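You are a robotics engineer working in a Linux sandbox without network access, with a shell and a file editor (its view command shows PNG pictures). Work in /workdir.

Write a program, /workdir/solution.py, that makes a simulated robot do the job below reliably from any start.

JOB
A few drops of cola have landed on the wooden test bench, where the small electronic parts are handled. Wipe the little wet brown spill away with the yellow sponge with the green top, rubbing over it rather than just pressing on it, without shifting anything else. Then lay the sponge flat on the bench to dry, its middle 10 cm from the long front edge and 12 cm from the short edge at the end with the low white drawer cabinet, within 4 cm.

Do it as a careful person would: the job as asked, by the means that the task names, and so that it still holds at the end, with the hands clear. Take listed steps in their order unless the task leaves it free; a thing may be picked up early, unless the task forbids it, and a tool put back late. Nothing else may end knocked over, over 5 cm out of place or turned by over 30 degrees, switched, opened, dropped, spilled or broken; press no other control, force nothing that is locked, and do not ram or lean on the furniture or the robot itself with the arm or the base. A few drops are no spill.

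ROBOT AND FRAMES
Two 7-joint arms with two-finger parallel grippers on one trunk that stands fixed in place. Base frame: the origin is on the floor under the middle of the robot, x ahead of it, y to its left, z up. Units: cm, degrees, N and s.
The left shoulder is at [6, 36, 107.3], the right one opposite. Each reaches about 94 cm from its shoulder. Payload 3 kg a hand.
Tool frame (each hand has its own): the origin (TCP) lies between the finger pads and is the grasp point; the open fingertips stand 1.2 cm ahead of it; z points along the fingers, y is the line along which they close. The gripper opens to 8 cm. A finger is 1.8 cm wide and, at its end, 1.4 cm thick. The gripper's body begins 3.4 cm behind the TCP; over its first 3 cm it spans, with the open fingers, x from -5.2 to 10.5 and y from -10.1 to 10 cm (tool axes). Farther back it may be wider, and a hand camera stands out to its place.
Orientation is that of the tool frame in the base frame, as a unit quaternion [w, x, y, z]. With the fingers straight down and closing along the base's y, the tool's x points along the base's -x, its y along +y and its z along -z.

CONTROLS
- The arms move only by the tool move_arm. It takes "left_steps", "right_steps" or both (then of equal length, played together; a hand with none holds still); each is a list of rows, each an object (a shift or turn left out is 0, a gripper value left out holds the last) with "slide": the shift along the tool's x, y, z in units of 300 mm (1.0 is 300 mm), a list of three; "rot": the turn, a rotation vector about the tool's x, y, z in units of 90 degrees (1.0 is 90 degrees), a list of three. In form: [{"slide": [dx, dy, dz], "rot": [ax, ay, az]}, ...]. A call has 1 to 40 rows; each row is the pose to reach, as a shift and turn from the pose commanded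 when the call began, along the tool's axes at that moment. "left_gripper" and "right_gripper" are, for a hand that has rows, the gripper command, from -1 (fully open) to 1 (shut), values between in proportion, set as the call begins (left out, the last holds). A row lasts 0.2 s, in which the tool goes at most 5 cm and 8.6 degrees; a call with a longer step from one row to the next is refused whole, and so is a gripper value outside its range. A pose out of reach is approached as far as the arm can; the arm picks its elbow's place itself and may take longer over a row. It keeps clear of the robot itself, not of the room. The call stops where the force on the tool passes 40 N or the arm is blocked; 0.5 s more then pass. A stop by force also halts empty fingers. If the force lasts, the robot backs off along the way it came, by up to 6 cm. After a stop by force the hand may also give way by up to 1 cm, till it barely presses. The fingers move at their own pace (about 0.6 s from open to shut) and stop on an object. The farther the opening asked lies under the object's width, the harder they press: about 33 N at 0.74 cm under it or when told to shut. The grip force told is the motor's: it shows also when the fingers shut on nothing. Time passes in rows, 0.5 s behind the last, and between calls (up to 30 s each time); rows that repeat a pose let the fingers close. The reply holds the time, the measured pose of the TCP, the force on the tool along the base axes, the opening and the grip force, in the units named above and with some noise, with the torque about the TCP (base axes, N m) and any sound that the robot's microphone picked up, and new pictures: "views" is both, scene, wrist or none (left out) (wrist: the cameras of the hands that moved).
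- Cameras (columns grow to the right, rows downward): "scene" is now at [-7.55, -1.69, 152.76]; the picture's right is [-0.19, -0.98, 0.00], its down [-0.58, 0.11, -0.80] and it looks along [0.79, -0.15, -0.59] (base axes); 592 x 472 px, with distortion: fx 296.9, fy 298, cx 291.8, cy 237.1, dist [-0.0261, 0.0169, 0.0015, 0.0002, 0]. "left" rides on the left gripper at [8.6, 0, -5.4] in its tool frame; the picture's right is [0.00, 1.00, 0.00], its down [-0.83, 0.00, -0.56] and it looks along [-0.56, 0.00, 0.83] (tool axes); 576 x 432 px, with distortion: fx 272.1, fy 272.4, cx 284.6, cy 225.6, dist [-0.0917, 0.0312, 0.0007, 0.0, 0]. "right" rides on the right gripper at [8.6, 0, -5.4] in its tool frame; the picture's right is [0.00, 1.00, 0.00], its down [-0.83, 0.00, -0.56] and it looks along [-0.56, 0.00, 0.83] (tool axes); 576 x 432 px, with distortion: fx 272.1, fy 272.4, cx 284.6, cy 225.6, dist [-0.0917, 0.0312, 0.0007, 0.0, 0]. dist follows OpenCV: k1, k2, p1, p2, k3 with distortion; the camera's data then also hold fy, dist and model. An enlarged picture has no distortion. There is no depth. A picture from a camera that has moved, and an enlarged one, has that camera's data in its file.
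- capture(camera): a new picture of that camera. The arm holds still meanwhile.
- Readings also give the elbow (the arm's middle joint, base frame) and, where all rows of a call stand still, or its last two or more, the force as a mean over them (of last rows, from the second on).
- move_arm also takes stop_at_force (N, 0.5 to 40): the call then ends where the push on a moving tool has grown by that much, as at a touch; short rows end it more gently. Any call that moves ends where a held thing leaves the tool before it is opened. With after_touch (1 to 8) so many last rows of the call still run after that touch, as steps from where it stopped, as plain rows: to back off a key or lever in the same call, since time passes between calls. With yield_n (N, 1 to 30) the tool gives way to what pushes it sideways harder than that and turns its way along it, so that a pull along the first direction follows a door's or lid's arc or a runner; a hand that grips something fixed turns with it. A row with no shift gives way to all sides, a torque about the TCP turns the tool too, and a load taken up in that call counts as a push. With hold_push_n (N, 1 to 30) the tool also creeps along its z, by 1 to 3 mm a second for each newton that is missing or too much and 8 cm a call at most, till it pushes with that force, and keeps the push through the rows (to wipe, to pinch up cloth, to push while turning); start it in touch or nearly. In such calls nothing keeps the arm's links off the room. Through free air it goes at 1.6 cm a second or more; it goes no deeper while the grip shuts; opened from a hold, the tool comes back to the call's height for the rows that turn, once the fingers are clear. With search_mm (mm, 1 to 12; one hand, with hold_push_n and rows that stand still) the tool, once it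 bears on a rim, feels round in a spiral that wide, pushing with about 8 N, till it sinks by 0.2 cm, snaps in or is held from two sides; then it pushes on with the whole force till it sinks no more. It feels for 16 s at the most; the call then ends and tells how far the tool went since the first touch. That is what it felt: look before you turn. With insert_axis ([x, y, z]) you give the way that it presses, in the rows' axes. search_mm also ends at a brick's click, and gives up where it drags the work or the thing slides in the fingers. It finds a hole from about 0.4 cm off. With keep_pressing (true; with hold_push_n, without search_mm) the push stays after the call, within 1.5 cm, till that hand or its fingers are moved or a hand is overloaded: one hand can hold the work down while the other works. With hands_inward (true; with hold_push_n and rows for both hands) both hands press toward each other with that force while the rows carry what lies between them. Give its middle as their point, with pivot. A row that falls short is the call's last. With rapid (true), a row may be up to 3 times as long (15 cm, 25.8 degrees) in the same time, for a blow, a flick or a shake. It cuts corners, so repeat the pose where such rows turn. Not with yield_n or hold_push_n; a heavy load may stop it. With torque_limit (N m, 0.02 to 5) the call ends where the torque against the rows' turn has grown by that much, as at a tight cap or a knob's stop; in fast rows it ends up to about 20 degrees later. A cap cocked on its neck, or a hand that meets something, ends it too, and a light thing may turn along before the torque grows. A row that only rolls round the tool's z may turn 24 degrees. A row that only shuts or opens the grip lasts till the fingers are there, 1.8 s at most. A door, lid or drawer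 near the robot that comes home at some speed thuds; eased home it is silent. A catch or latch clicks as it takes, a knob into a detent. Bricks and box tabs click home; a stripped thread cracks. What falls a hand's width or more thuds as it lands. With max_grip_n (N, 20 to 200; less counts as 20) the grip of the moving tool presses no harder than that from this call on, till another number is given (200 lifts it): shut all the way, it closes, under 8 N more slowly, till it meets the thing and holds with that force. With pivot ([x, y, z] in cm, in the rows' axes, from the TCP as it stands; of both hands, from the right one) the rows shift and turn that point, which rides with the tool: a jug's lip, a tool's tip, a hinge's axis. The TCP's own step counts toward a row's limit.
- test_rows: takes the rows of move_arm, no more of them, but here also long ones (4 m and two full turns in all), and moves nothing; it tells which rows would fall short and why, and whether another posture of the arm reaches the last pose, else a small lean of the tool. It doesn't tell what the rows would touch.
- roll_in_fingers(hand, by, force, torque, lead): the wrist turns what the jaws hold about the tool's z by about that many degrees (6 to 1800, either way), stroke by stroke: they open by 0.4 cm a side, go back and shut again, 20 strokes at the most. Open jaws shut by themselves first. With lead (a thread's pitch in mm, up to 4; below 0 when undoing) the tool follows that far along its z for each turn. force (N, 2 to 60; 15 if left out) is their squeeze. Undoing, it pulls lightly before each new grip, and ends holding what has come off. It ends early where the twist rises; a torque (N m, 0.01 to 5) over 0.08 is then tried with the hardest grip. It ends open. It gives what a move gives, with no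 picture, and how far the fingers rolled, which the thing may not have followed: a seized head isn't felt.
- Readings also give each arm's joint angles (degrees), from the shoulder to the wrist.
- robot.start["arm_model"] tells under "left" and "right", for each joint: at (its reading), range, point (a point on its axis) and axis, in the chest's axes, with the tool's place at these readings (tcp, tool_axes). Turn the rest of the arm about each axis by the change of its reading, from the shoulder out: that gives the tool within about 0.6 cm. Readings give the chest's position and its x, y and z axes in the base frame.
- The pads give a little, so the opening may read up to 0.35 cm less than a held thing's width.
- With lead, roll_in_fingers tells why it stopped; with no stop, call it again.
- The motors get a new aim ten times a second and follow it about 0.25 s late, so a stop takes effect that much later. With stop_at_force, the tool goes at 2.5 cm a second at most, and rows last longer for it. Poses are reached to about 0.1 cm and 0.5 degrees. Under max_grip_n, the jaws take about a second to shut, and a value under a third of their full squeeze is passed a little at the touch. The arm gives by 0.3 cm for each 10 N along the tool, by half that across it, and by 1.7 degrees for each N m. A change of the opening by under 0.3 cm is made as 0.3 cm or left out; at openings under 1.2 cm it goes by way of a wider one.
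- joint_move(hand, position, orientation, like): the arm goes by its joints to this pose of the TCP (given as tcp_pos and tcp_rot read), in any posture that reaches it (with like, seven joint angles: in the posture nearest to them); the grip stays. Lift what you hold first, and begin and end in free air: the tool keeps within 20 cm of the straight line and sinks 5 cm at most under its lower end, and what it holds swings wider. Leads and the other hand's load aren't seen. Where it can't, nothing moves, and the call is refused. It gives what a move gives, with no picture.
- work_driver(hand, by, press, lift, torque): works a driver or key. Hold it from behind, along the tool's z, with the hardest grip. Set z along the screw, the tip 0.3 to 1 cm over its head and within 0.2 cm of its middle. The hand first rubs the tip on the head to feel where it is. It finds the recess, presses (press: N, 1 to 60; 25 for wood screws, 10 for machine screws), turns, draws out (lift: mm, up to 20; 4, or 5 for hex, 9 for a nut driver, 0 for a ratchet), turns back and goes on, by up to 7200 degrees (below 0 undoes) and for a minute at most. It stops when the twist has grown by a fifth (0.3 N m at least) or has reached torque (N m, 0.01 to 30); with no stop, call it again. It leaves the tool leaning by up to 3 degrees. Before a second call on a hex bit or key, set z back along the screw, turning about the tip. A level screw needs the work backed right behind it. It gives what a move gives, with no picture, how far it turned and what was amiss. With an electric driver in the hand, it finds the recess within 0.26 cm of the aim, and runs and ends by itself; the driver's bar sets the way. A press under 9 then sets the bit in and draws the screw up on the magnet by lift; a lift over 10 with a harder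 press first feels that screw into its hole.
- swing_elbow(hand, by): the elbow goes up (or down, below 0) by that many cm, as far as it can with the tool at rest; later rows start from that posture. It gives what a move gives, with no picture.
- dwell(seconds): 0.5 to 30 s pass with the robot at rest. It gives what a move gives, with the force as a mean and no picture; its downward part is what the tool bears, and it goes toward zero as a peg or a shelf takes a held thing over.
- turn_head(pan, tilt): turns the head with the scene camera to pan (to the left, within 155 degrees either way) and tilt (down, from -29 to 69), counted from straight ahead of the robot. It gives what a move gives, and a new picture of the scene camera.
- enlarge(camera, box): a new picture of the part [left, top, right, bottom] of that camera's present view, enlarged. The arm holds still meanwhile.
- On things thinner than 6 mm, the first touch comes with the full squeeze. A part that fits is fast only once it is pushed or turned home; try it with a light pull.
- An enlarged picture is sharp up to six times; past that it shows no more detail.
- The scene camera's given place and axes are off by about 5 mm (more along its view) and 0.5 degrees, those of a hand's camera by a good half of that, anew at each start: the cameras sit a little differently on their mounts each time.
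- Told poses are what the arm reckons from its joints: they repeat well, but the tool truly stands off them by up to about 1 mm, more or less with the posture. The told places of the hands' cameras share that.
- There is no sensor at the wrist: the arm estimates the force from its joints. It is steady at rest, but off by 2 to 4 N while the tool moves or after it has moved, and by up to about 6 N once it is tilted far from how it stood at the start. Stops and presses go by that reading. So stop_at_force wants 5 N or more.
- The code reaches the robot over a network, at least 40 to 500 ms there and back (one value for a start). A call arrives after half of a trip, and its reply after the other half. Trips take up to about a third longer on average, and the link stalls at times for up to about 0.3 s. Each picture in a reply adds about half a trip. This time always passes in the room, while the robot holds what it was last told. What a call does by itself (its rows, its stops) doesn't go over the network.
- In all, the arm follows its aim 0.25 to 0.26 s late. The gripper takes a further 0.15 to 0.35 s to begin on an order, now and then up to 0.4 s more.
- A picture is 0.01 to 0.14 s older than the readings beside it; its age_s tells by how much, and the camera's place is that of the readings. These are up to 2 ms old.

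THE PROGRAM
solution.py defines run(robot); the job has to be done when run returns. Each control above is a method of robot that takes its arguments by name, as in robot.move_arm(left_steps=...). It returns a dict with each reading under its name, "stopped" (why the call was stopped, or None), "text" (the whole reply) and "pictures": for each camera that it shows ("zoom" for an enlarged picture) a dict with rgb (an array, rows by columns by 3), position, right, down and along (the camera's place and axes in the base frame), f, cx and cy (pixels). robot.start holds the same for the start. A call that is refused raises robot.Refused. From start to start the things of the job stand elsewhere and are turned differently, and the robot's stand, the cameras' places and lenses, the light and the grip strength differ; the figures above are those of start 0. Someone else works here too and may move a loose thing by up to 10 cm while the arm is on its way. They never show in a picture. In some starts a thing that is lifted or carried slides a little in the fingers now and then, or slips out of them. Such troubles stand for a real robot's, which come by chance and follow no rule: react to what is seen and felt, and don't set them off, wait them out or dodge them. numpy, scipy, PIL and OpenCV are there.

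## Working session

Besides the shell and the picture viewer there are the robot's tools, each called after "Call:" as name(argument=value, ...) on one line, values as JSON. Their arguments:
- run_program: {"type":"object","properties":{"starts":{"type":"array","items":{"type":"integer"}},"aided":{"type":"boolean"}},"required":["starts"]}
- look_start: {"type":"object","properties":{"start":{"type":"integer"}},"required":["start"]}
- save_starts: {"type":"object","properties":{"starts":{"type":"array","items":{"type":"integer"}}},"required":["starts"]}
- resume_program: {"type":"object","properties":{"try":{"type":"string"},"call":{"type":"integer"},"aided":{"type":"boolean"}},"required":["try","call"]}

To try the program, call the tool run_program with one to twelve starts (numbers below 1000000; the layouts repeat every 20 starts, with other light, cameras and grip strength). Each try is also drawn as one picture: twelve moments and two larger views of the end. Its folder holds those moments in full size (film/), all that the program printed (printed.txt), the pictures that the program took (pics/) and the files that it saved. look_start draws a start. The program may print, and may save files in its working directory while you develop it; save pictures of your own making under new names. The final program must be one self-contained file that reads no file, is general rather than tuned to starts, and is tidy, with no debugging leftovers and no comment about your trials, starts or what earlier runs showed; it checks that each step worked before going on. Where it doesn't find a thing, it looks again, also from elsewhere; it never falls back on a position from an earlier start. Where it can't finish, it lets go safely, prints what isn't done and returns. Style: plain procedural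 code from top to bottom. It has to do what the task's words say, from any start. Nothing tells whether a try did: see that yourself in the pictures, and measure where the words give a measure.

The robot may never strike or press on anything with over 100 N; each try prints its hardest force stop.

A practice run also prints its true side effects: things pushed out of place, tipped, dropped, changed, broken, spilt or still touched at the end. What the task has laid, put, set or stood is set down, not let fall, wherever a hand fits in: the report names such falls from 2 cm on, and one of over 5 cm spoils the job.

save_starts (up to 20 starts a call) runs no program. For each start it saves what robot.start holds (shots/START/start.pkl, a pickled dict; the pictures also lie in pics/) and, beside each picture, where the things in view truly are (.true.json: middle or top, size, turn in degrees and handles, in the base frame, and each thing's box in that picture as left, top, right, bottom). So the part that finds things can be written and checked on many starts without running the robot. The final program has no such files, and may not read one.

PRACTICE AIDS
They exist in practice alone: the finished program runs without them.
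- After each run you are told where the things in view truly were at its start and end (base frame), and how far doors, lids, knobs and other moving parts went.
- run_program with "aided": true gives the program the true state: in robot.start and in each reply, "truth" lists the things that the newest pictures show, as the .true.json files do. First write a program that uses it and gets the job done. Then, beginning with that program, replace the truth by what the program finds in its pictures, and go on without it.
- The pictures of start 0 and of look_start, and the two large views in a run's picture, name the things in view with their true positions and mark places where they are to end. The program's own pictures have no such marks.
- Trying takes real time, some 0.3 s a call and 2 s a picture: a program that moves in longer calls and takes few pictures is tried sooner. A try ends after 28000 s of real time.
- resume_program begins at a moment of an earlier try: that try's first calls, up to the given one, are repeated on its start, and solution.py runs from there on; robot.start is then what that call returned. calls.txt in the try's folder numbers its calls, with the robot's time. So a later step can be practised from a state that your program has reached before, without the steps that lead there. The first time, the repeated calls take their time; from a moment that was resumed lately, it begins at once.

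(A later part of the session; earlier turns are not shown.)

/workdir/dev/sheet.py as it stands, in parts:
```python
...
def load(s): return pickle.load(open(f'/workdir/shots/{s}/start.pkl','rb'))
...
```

View /workdir/dev/sheet0.png

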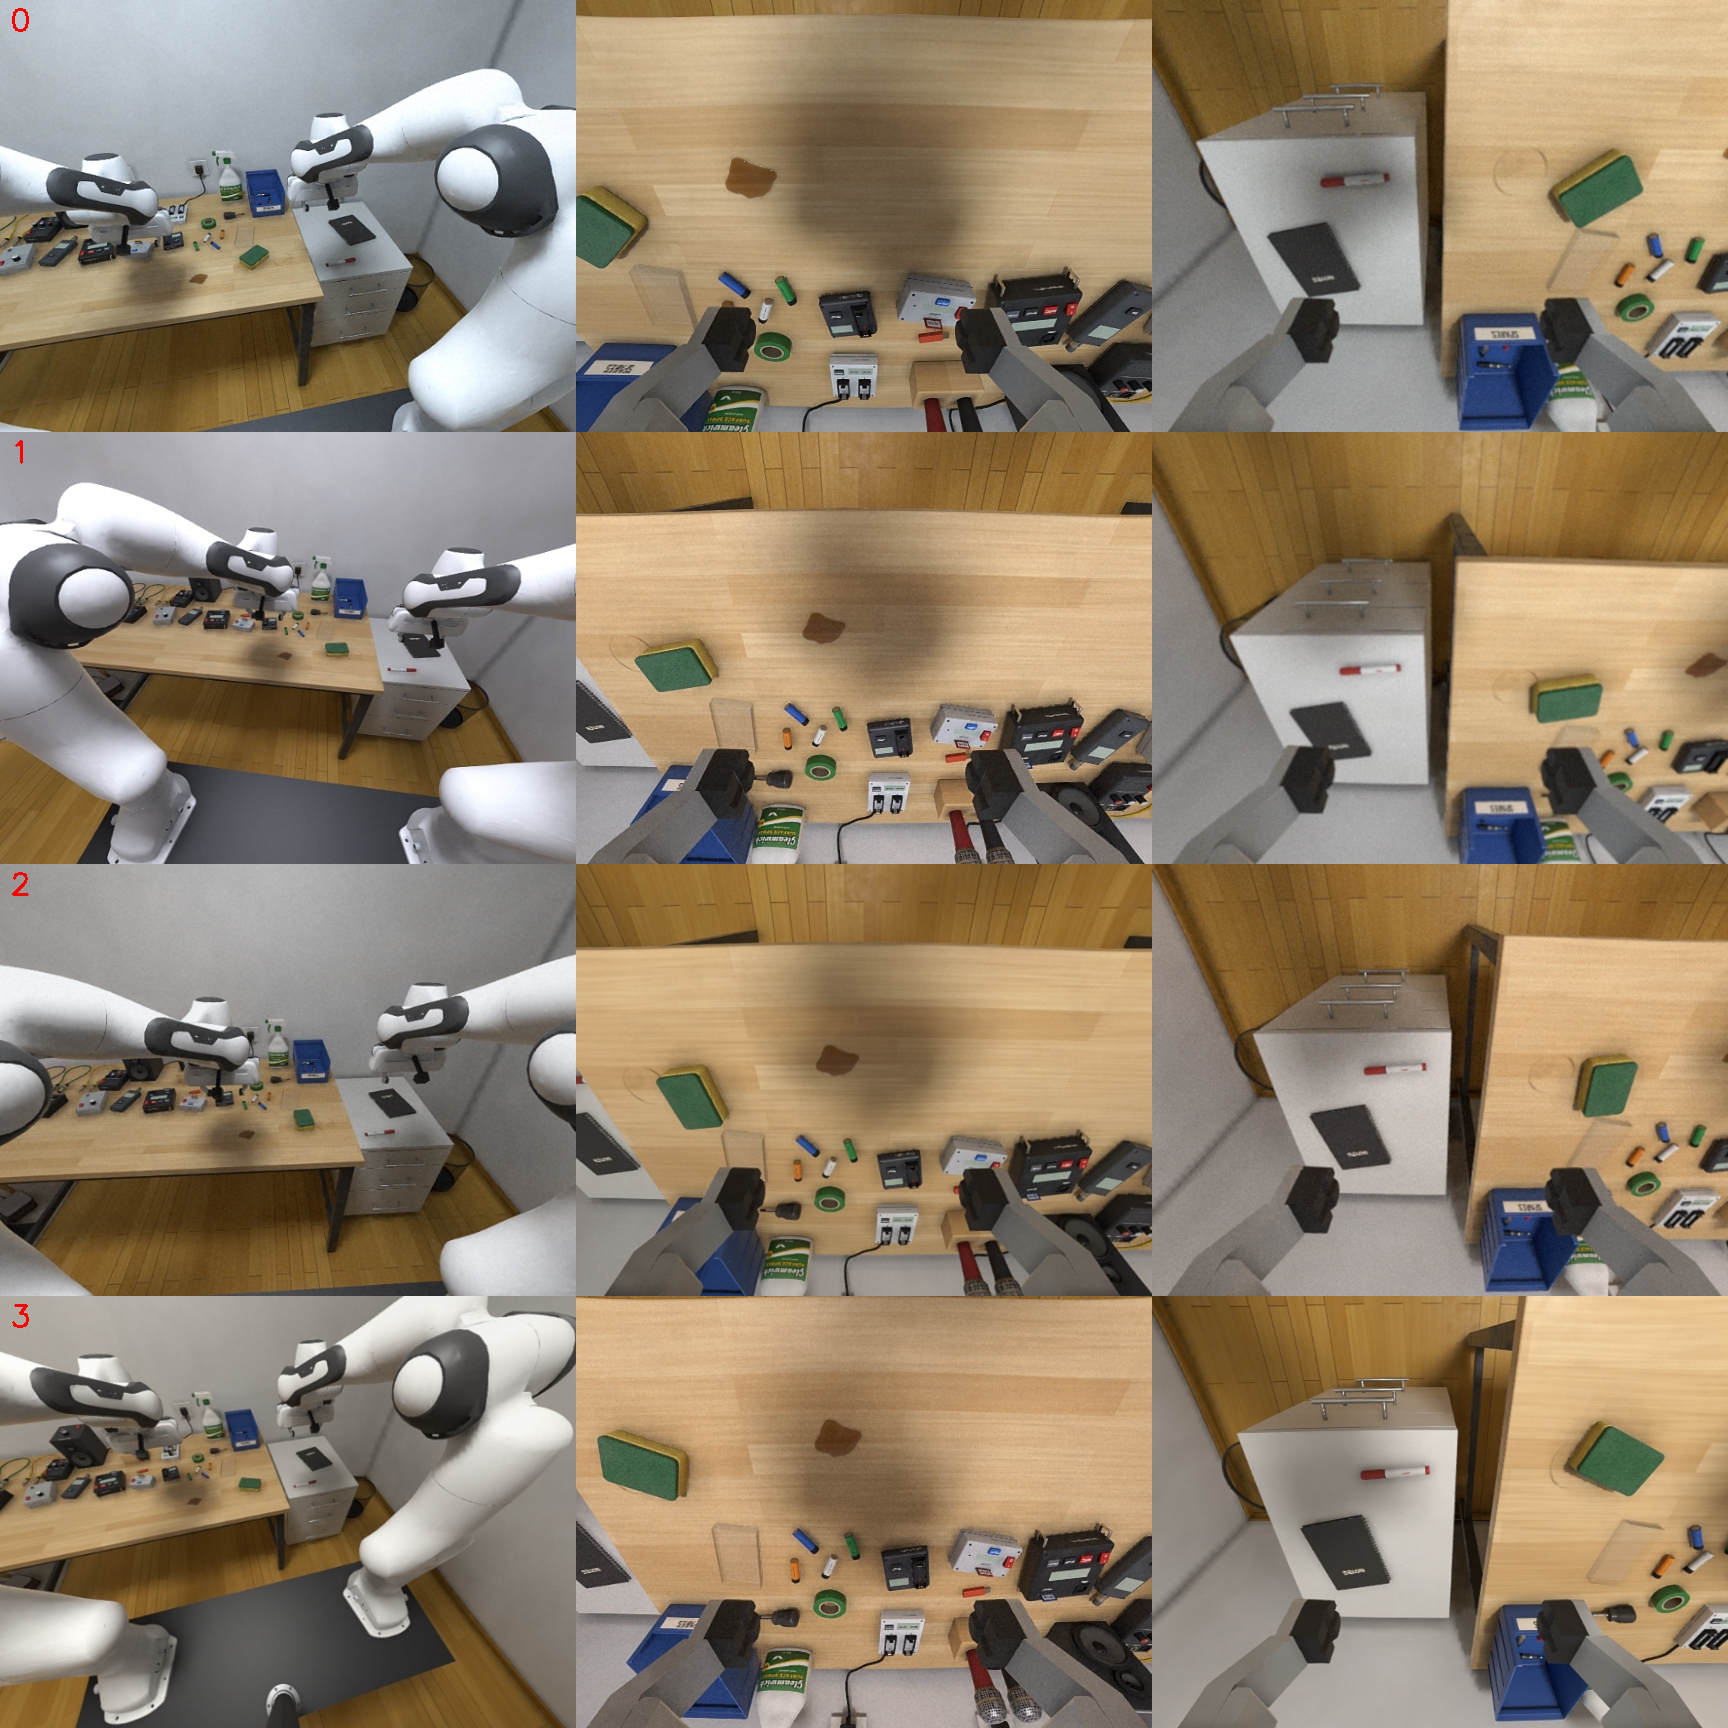

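View /workdir/dev/sheet1.png

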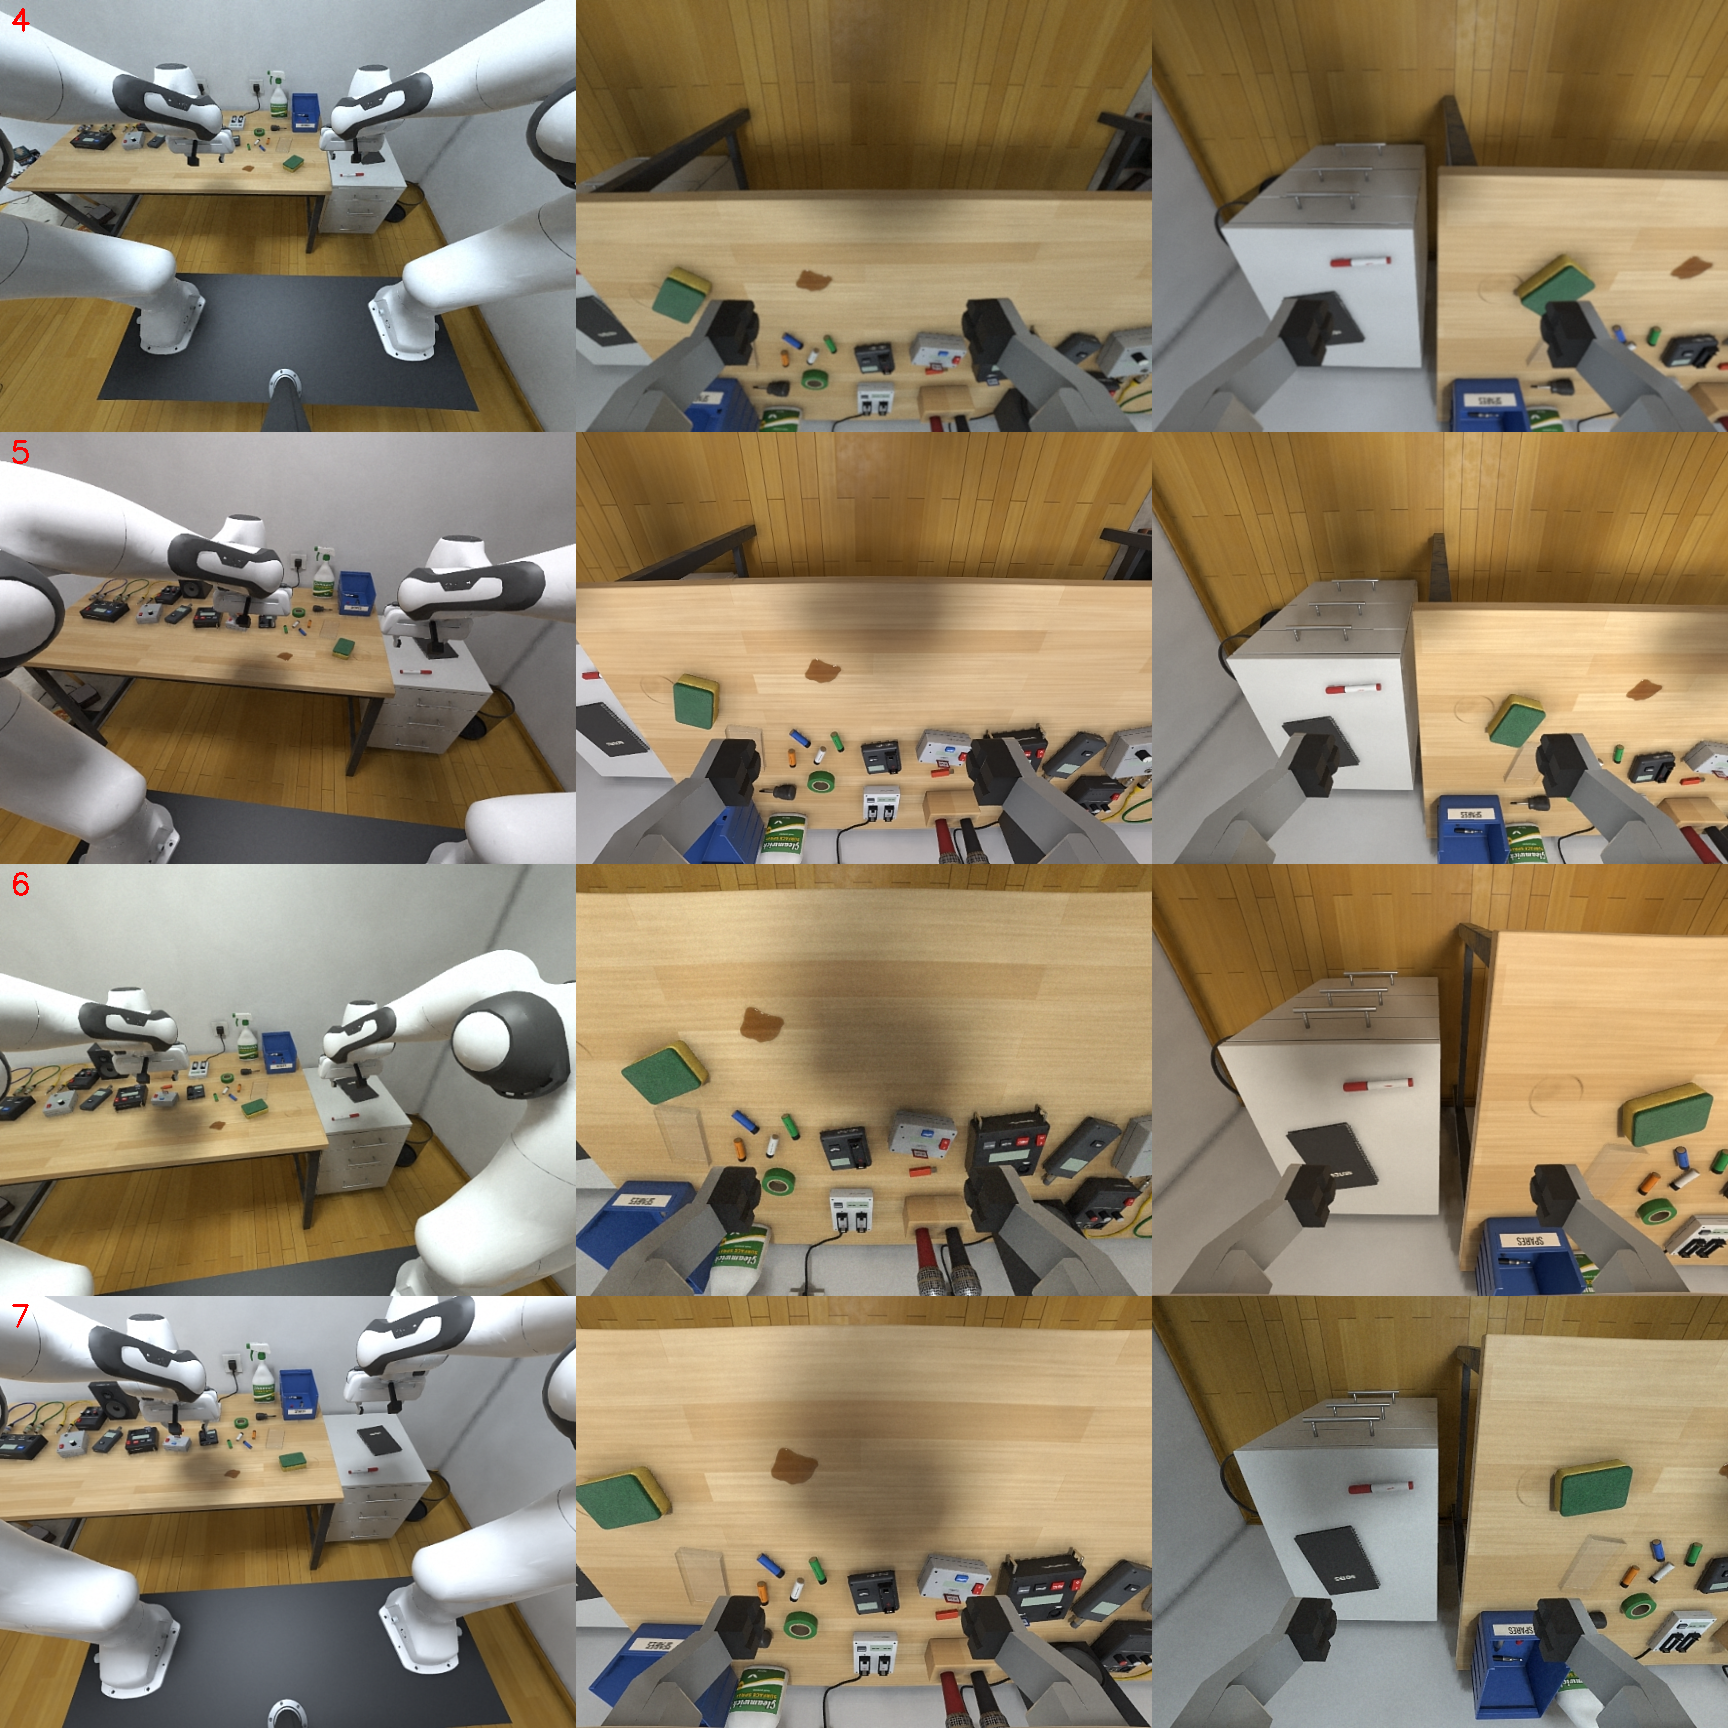

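View /workdir/dev/sheet2.png

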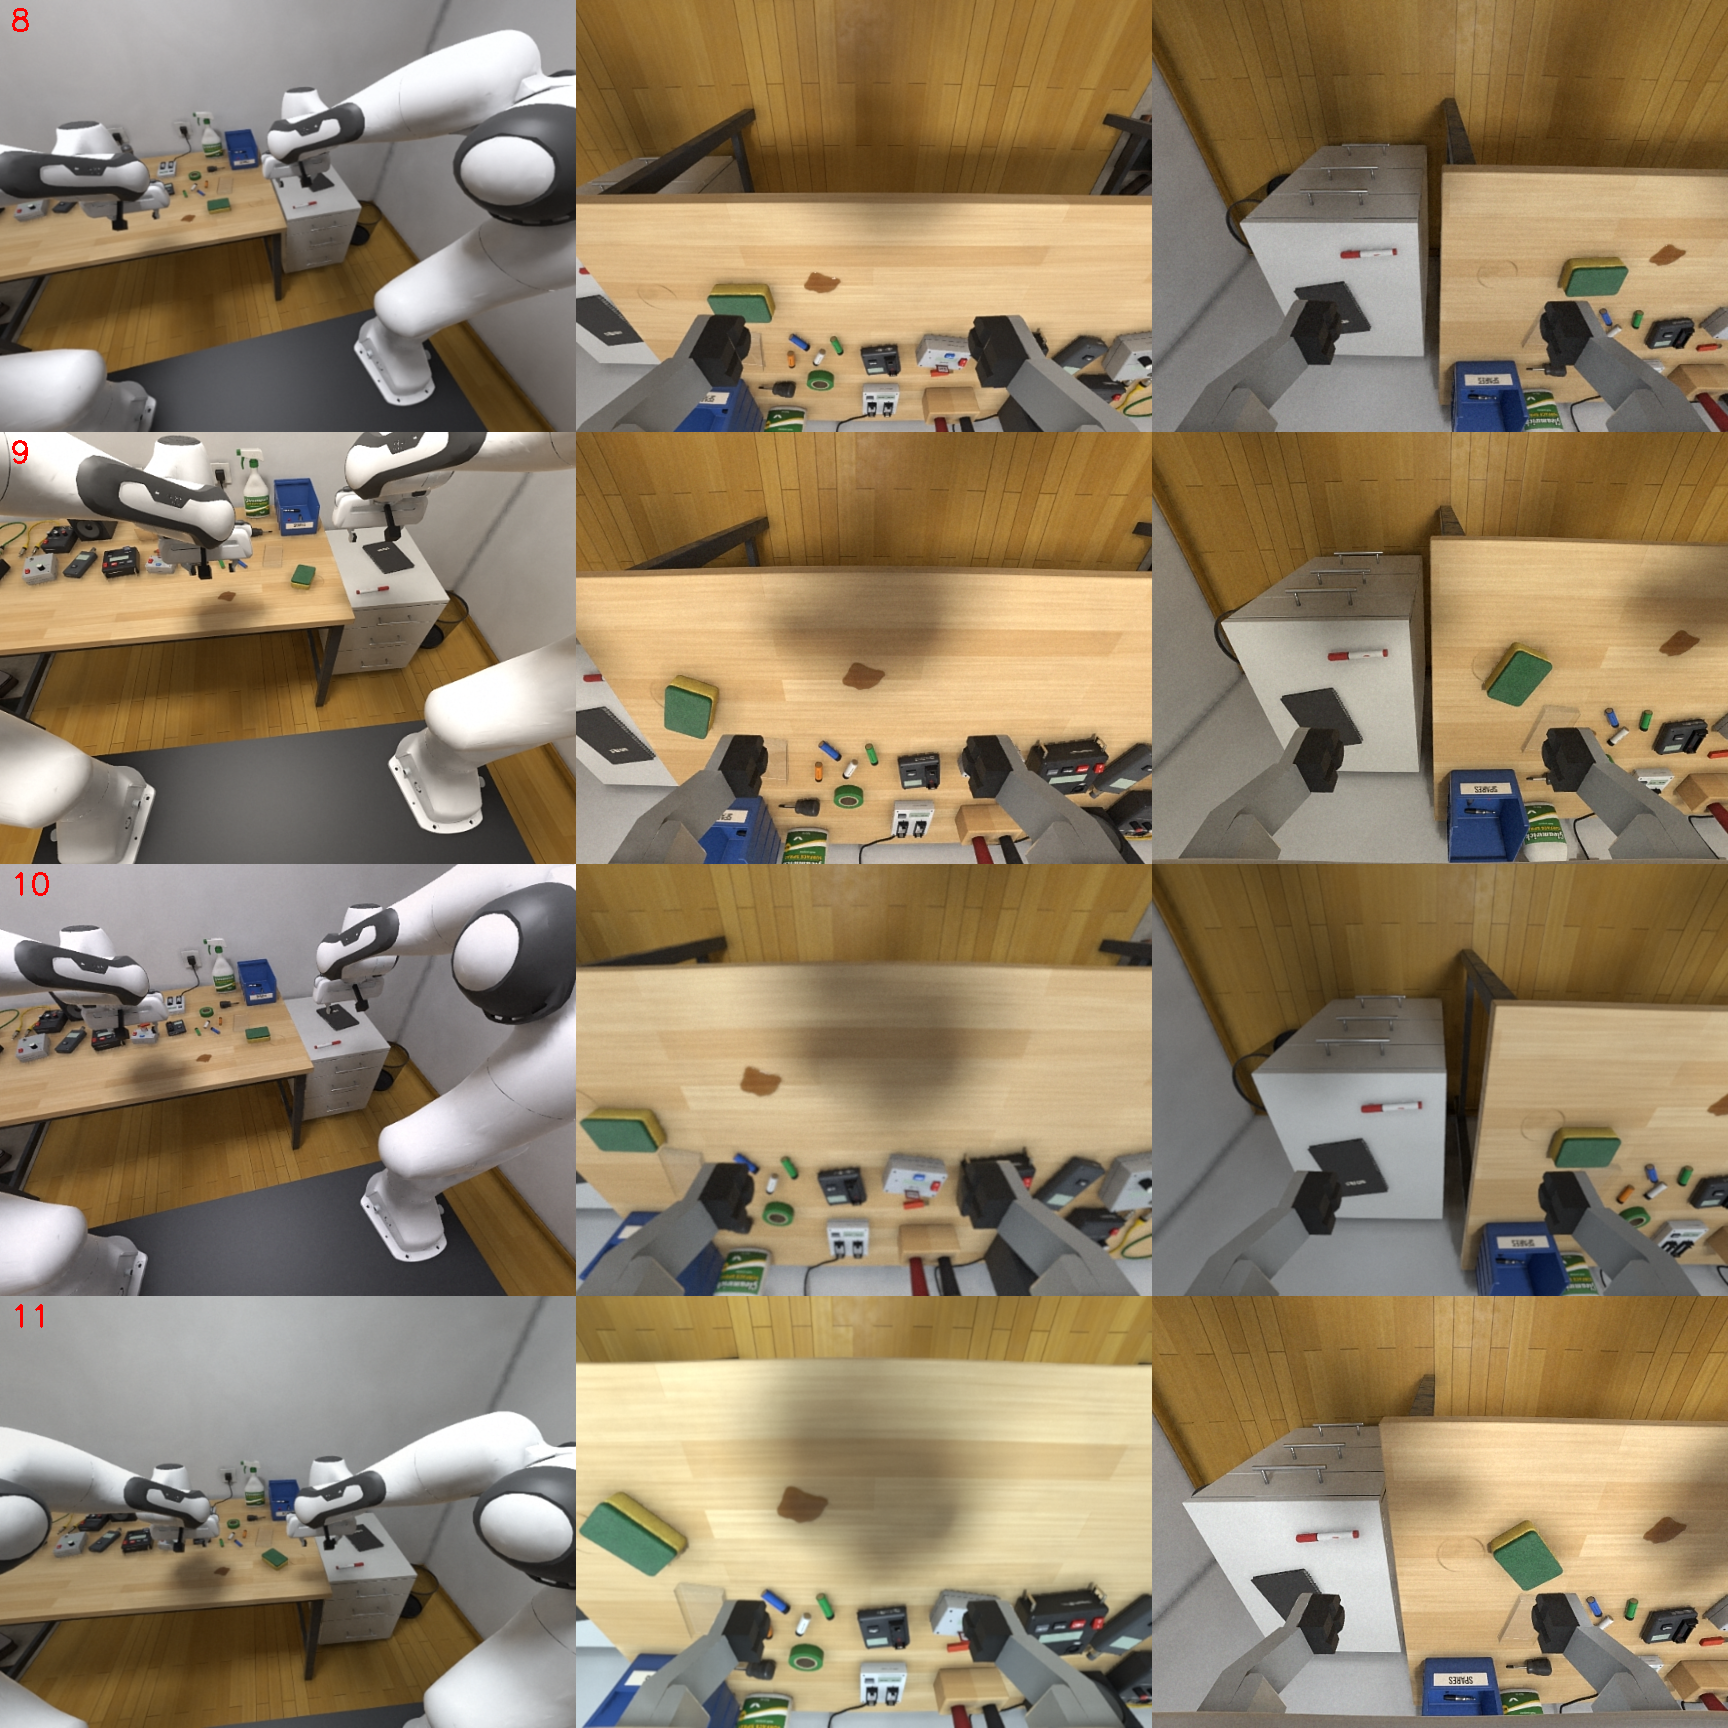

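View /workdir/dev/sheet3.png

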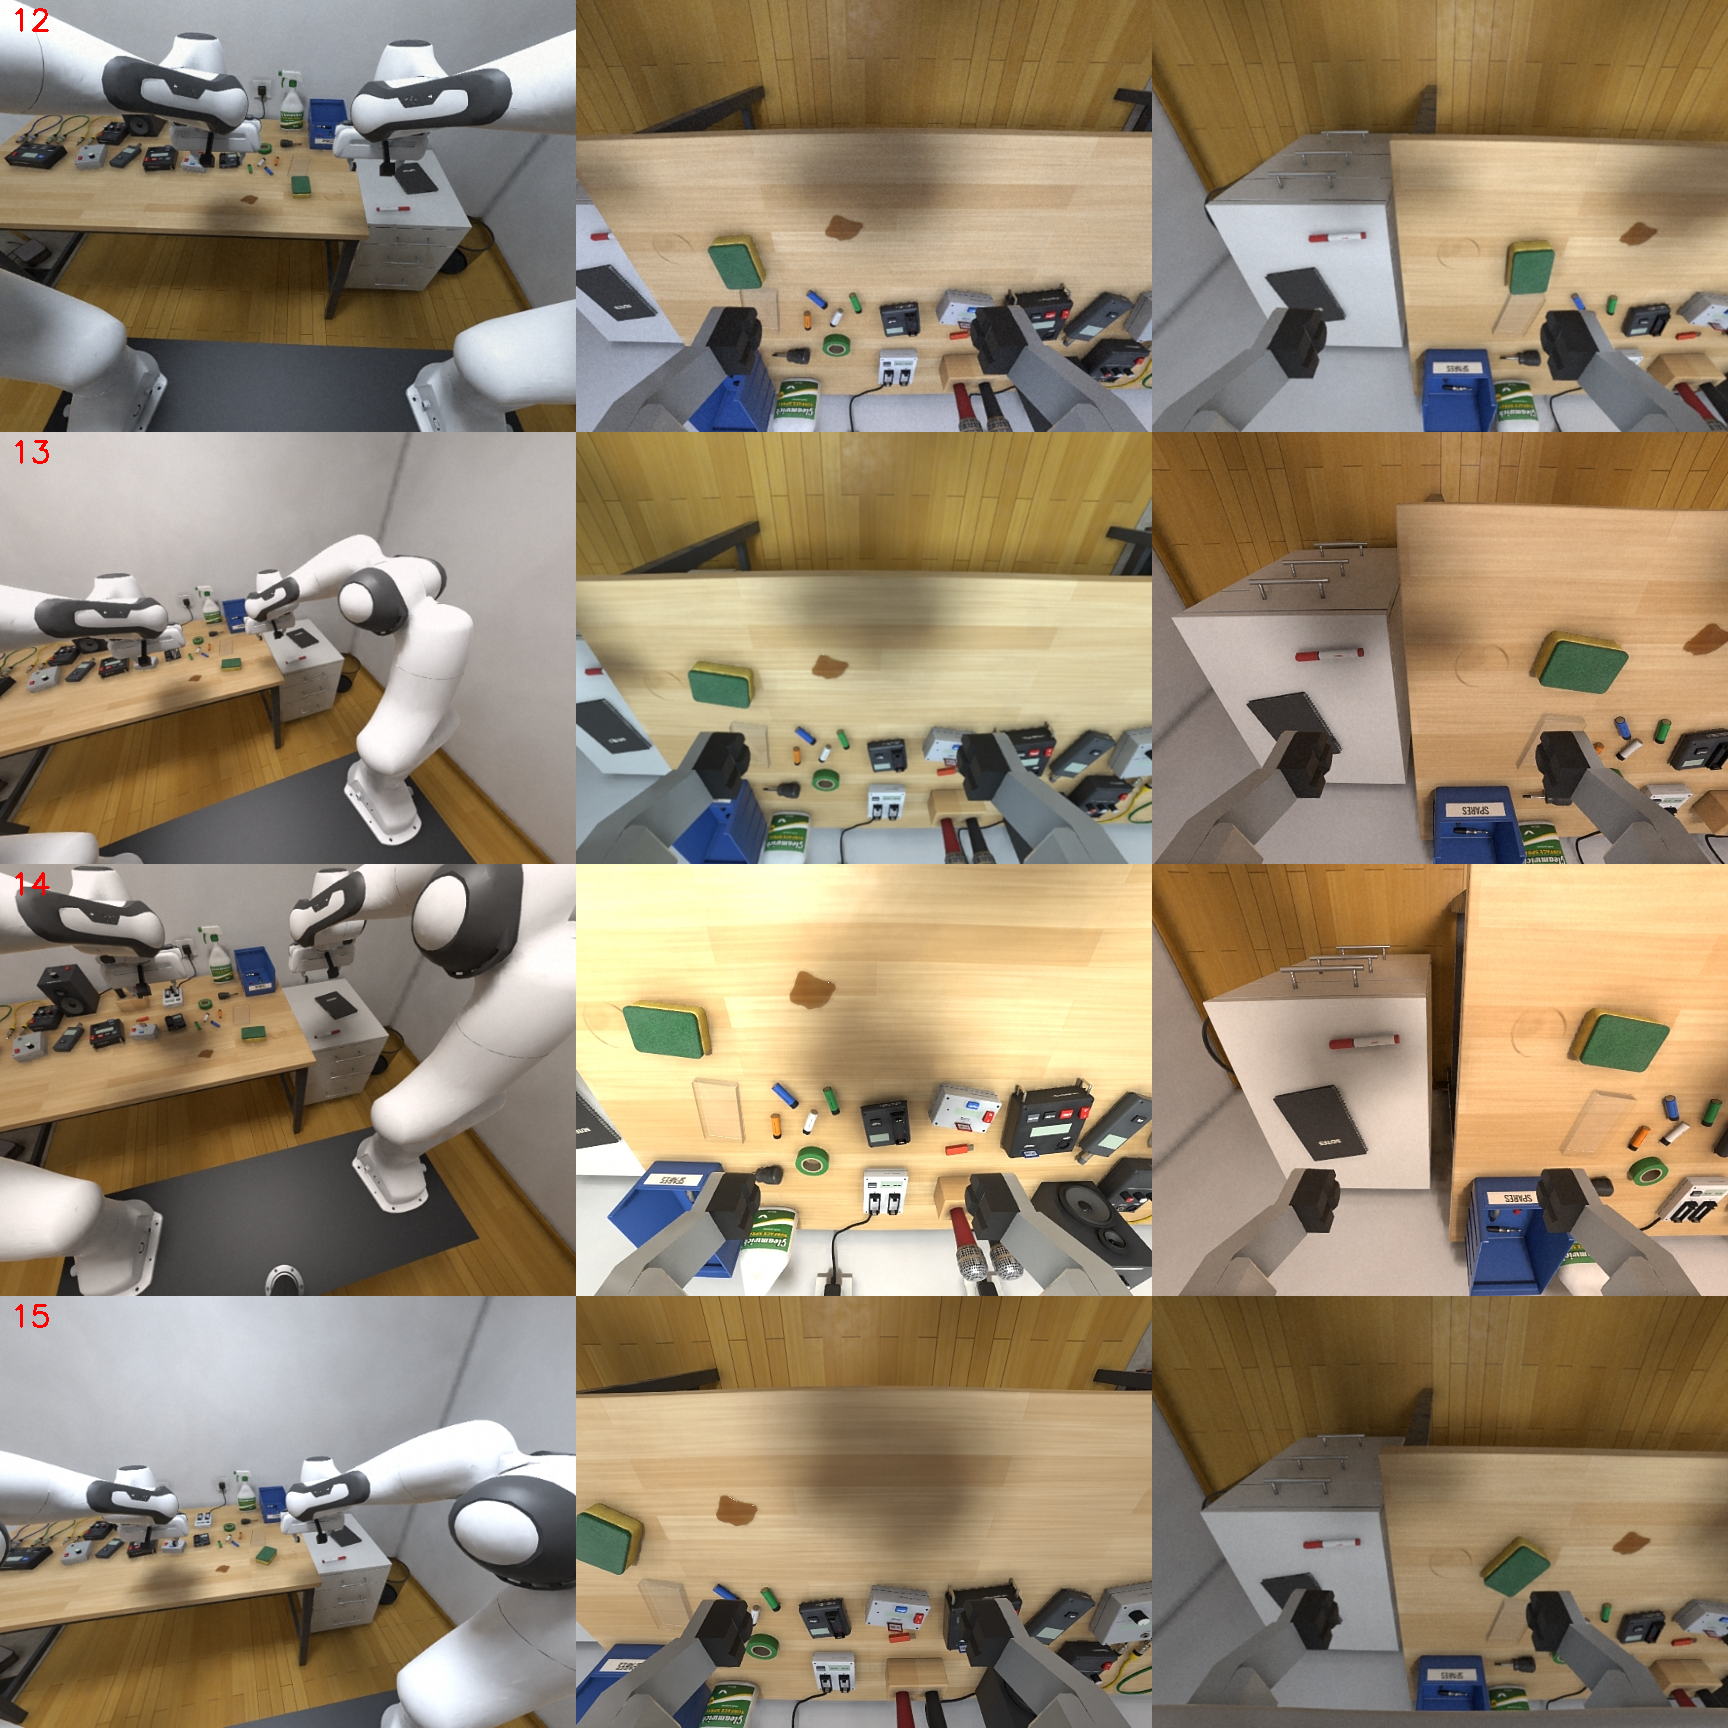

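View /workdir/dev/sheet4.png

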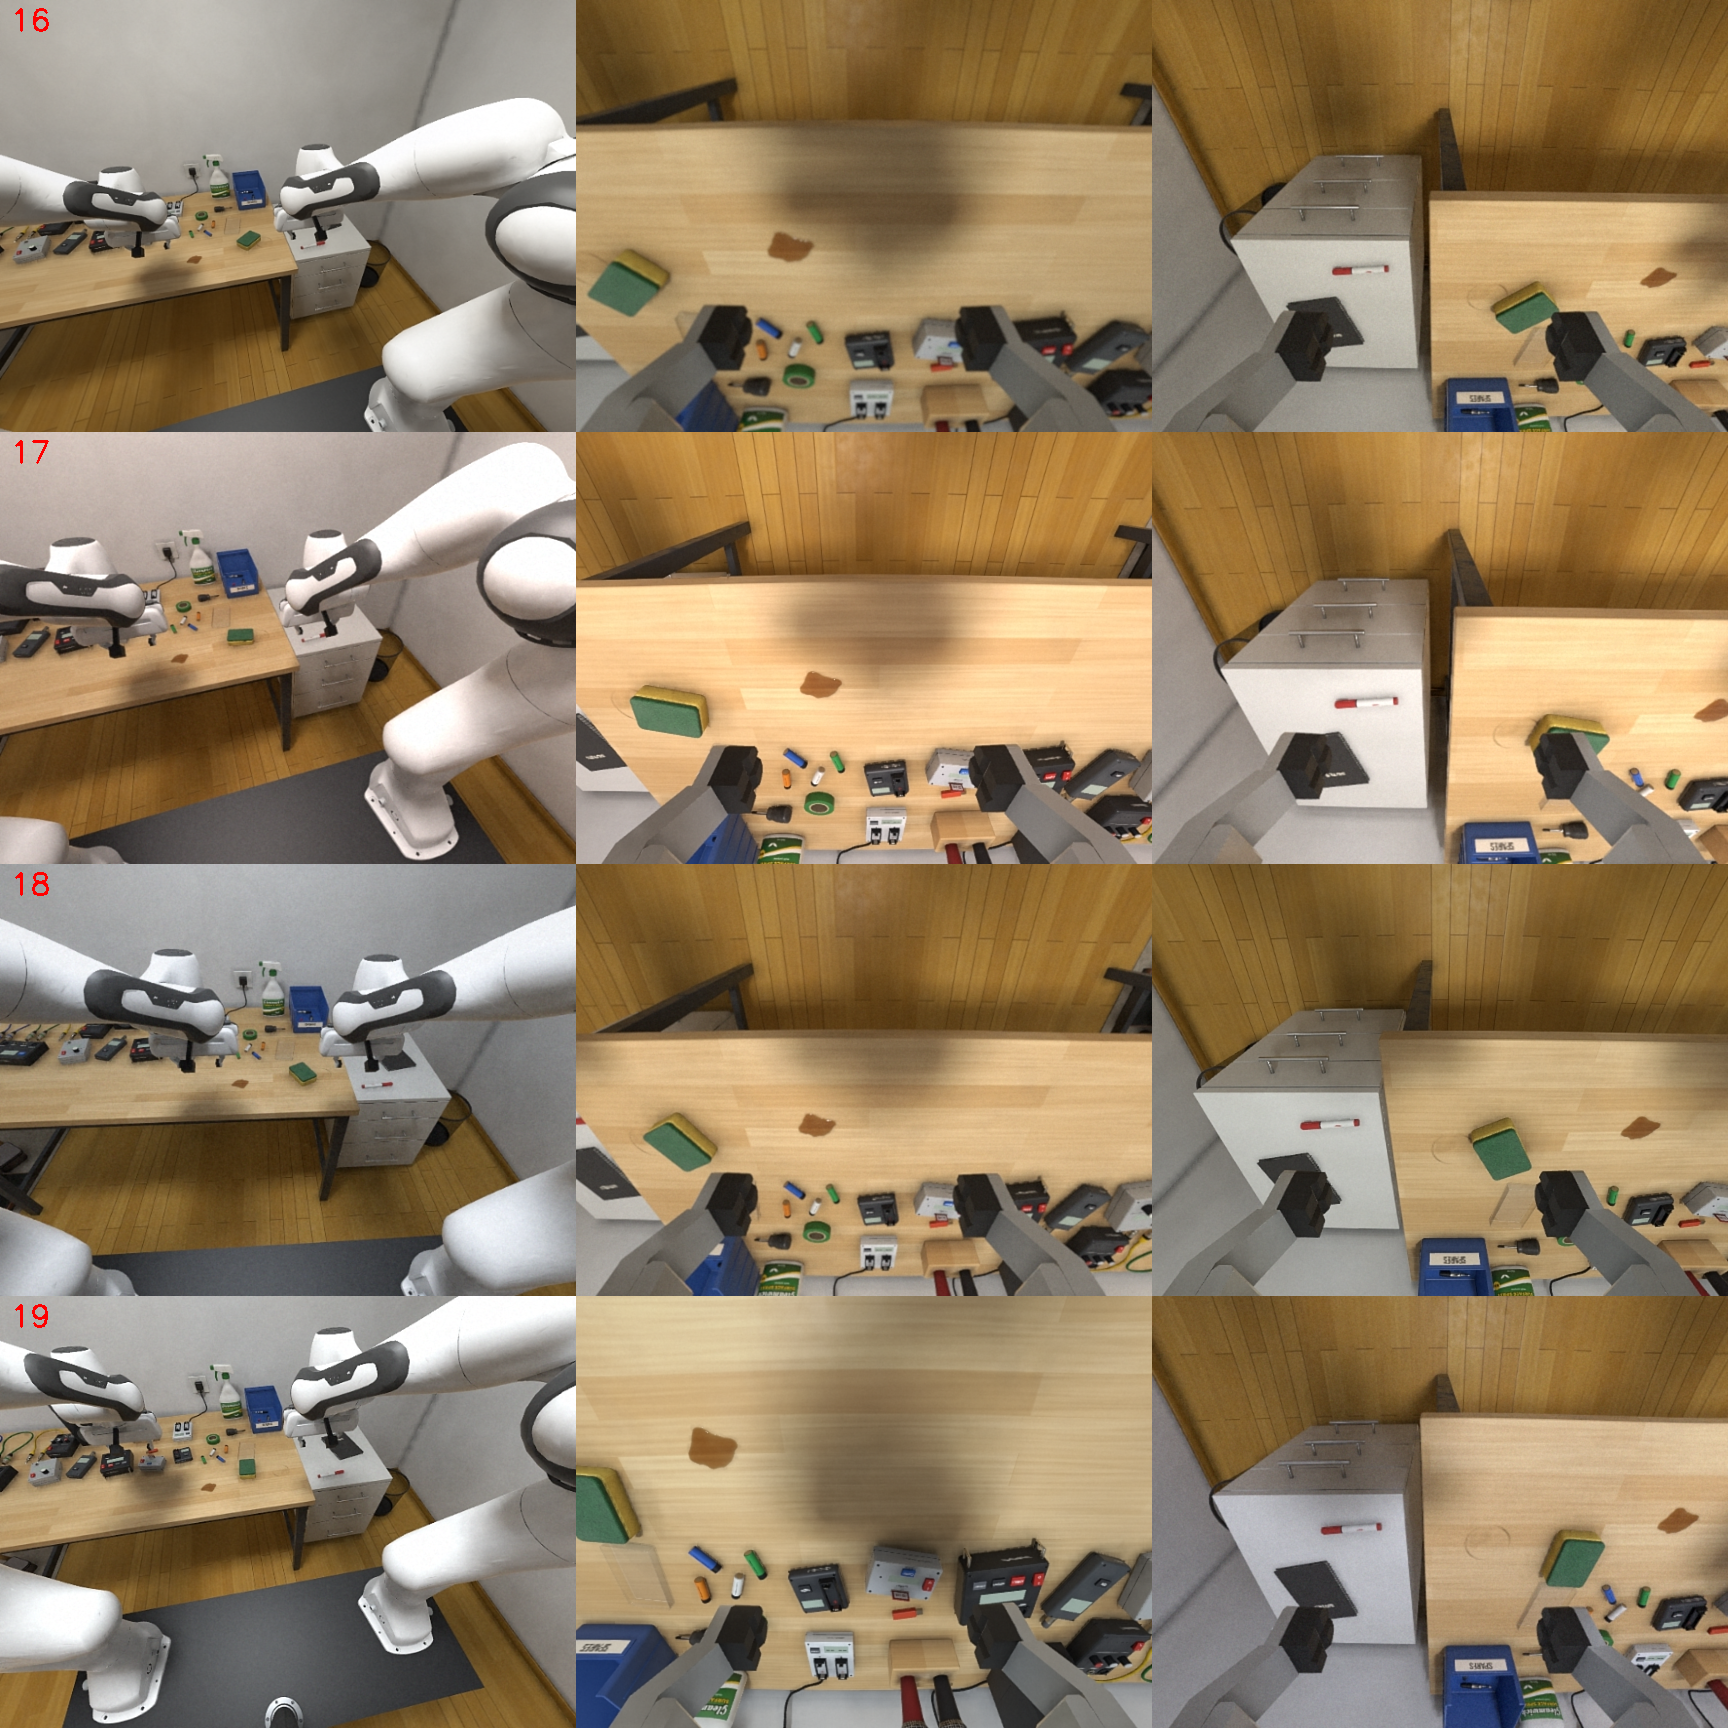

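```bash
cd /workdir; cat > dev/tr.py <<'E'
import json,pickle,numpy as np
for s in range(20):
    d=pickle.load(open(f'shots/{s}/start.pkl','rb'))
    T={}
    for c in ('scene','left','right'):
        for t in json.load(open(f'shots/{s}/pics/000_{c}.true.json'))['things']: T[t['name']]=t
    sp=T['sponge']; c=np.array(sp['corners'])
    e1=c[1]-c[0]; e2=c[2]-c[1]
    b=T['blue AA cell']; t=T['cell tester']
    print(s,sp['centre'],sp['top_z'],np.round([np.linalg.norm(e1[:2]),np.linalg.norm(e2[:2]),np.degrees(np.arctan2(e1[1],e1[0]))],1),'blue',b['centre'],b['yaw'],'tester',t['centre'],t['yaw'],'rel',np.round(np.array(sp['centre'])-b['centre'],1)[:2],'L',d['left_tcp_pos'],'R',d['right_tcp_pos'],d['chest position'],d['head pan, tilt'])
    if s==0: print(list(T))
for s in range(20):
    d=pickle.load(open(f'shots/{s}/start.pkl','rb'))
    p=d['pictures']['right']
    print(s,d['right_tcp_rot'],d['right_joint angles'],p['f'],p['cx'],p['cy'],p['dist'],p['rgb'].shape,np.round(p['position']-d['right_tcp_pos'],2),d['pictures']['scene']['position'],d['pictures']['scene']['f'])
E
python3 dev/tr.py
```

```text
0 [67.6, -4.9, 77.6] 79.2 [  8.9   6.  129.6] blue [78.0, 9.2, 76.7] -55.0 tester [83.5, 25.5, 77.6] -80.0 rel [-10.4 -14.1] L [58.34, 26.89, 97.96] R [60.3, -25.93, 103.57] [0.01, 0.0, 107.31] [-10.8, 36.5]
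['sponge', 'copy button', 'cell tester cradle spring contact', 'cell test button', 'card backup drive', 'backup drive power switch', 'red memory card', 'green AA cell', 'cell tester', 'blue AA cell', 'erase button', 'stop button', 'white AA cell', 'record button', 'recorder power switch', 'orange AA cell']
1 [72.1, -12.2, 77.6] 79.2 [  9.    6.  100.9] blue [83.0, 4.2, 76.7] -55.0 tester [88.5, 20.5, 77.6] -80.0 rel [-10.9 -16.4] L [57.58, 15.0, 104.42] R [52.18, -32.14, 103.41] [-0.01, -0.0, 107.3] [6.8, 43.2]
2 [72.2, -11.7, 77.6] 79.2 [ 5.9  9.  96.8] blue [83.0, 4.2, 76.7] -55.0 tester [88.5, 20.5, 77.6] -80.0 rel [-10.8 -15.9] L [57.84, 13.21, 103.97] R [57.85, -37.48, 106.6] [0.02, 0.01, 107.31] [-3.0, 34.9]
3 [64.5, -5.8, 77.6] 79.2 [  6.1   9.  157.7] blue [78.0, 14.2, 76.7] -55.0 tester [83.5, 30.5, 77.6] -80.0 rel [-13.5 -20. ] L [59.41, 22.88, 105.14] R [60.95, -28.87, 104.5] [0.01, -0.01, 107.31] [-15.1, 52.5]Traceback (most recent call last):
  File "/workdir/dev/tr.py", line 9, in <module>
    b=T['blue AA cell']; t=T['cell tester']
      ~^^^^^^^^^^^^^^^^
KeyError: 'blue AA cell'
```

Call:
look_start(start=8)

```text
clock: 0.0
left_tcp_pos: [47.6, 26.12, 102.43]
left_tcp_rot: [0.0, 0.001, 1.0, 0.0]
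left_wrist_force: [0.0, 0.0, 0.0]
left_torque: [0.0, 0.0, 0.0]
left_finger_gap: 8.0
left_gripper_force: 0.0
left_joint angles: [5.7, -17.5, 7.6, 144.7, 2.8, 52.7, 11.1]
left_elbow: [4.2, 35.1, 139.9]
right_tcp_pos: [50.87, -20.58, 105.07]
right_tcp_rot: [0.001, 0.001, 1.0, 0.0]
right_wrist_force: [0.0, 0.0, 0.0]
right_torque: [0.0, 0.0, 0.0]
right_finger_gap: 8.0
right_gripper_force: 0.0
right_joint angles: [12.0, -11.2, 6.8, 134.4, 1.5, 56.7, 17.9]
right_elbow: [7.6, -34.7, 139.91]
chest position: [0.0, 0.01, 107.3]
chest axes: [[1.0, -0.0002, 0.0], [0.0002, 1.0, 0.0], [0.0, 0.0, 1.0]]
head pan, tilt: [-14.1, 45.7]
pictures: runs/002_start8/pics/000_scene.png, runs/002_start8/pics/000_right.png, runs/002_start8/pics/000_left.png
```

```bash
cd /workdir; cat > dev/tr.py <<'E'
import json,pickle,numpy as np
for s in range(20):
    d=pickle.load(open(f'shots/{s}/start.pkl','rb'))
    T={}
    for c in ('scene','left','right'):
        for t in json.load(open(f'shots/{s}/pics/000_{c}.true.json'))['things']: T[t['name']]=t
    sp=T['sponge']; c=np.array(sp['corners'])
    e1=c[1]-c[0]; e2=c[2]-c[1]
    if np.linalg.norm(e2)>np.linalg.norm(e1): e1,e2=e2,e1
    t=T['cell tester']; off=np.array(t['centre'][:2])-[83.5,25.5]
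    print(s,sp['centre'],np.round([np.linalg.norm(e1[:2]),np.linalg.norm(e2[:2]),np.degrees(np.arctan2(e1[1],e1[0]))%180],1),'off',off,t['yaw'],'rel',np.round(np.array(sp['centre'][:2])-off,1),'L',d['left_tcp_pos'],'R',d['right_tcp_pos'])
for s in range(0,20,2):
    d=pickle.load(open(f'shots/{s}/start.pkl','rb'))
    p=d['pictures']['right']
    print(s,p['f'],p['cx'],p['cy'],p['dist'][:2],p['rgb'].shape,np.round(p['position']-d['right_tcp_pos'],2),np.round(p['along'],3),d['pictures']['scene']['position'],d['pictures']['scene']['f'])
E
python3 dev/tr.py
```

```text
0 [67.6, -4.9, 77.6] [  8.9   6.  129.6] off [0. 0.] -80.0 rel [67.6 -4.9] L [58.34, 26.89, 97.96] R [60.3, -25.93, 103.57]
1 [72.1, -12.2, 77.6] [  9.    6.  100.9] off [ 5. -5.] -80.0 rel [67.1 -7.2] L [57.58, 15.0, 104.42] R [52.18, -32.14, 103.41]
2 [72.2, -11.7, 77.6] [9.  5.9 7. ] off [ 5. -5.] -80.0 rel [67.2 -6.7] L [57.84, 13.21, 103.97] R [57.85, -37.48, 106.6]
3 [64.5, -5.8, 77.6] [ 9.   6.1 67.7] off [0. 5.] -80.0 rel [ 64.5 -10.8] L [59.41, 22.88, 105.14] R [60.95, -28.87, 104.5]Traceback (most recent call last):
  File "/workdir/dev/tr.py", line 10, in <module>
    t=T['cell tester']; off=np.array(t['centre'][:2])-[83.5,25.5]
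      ~^^^^^^^^^^^^^^^
KeyError: 'cell tester'
```

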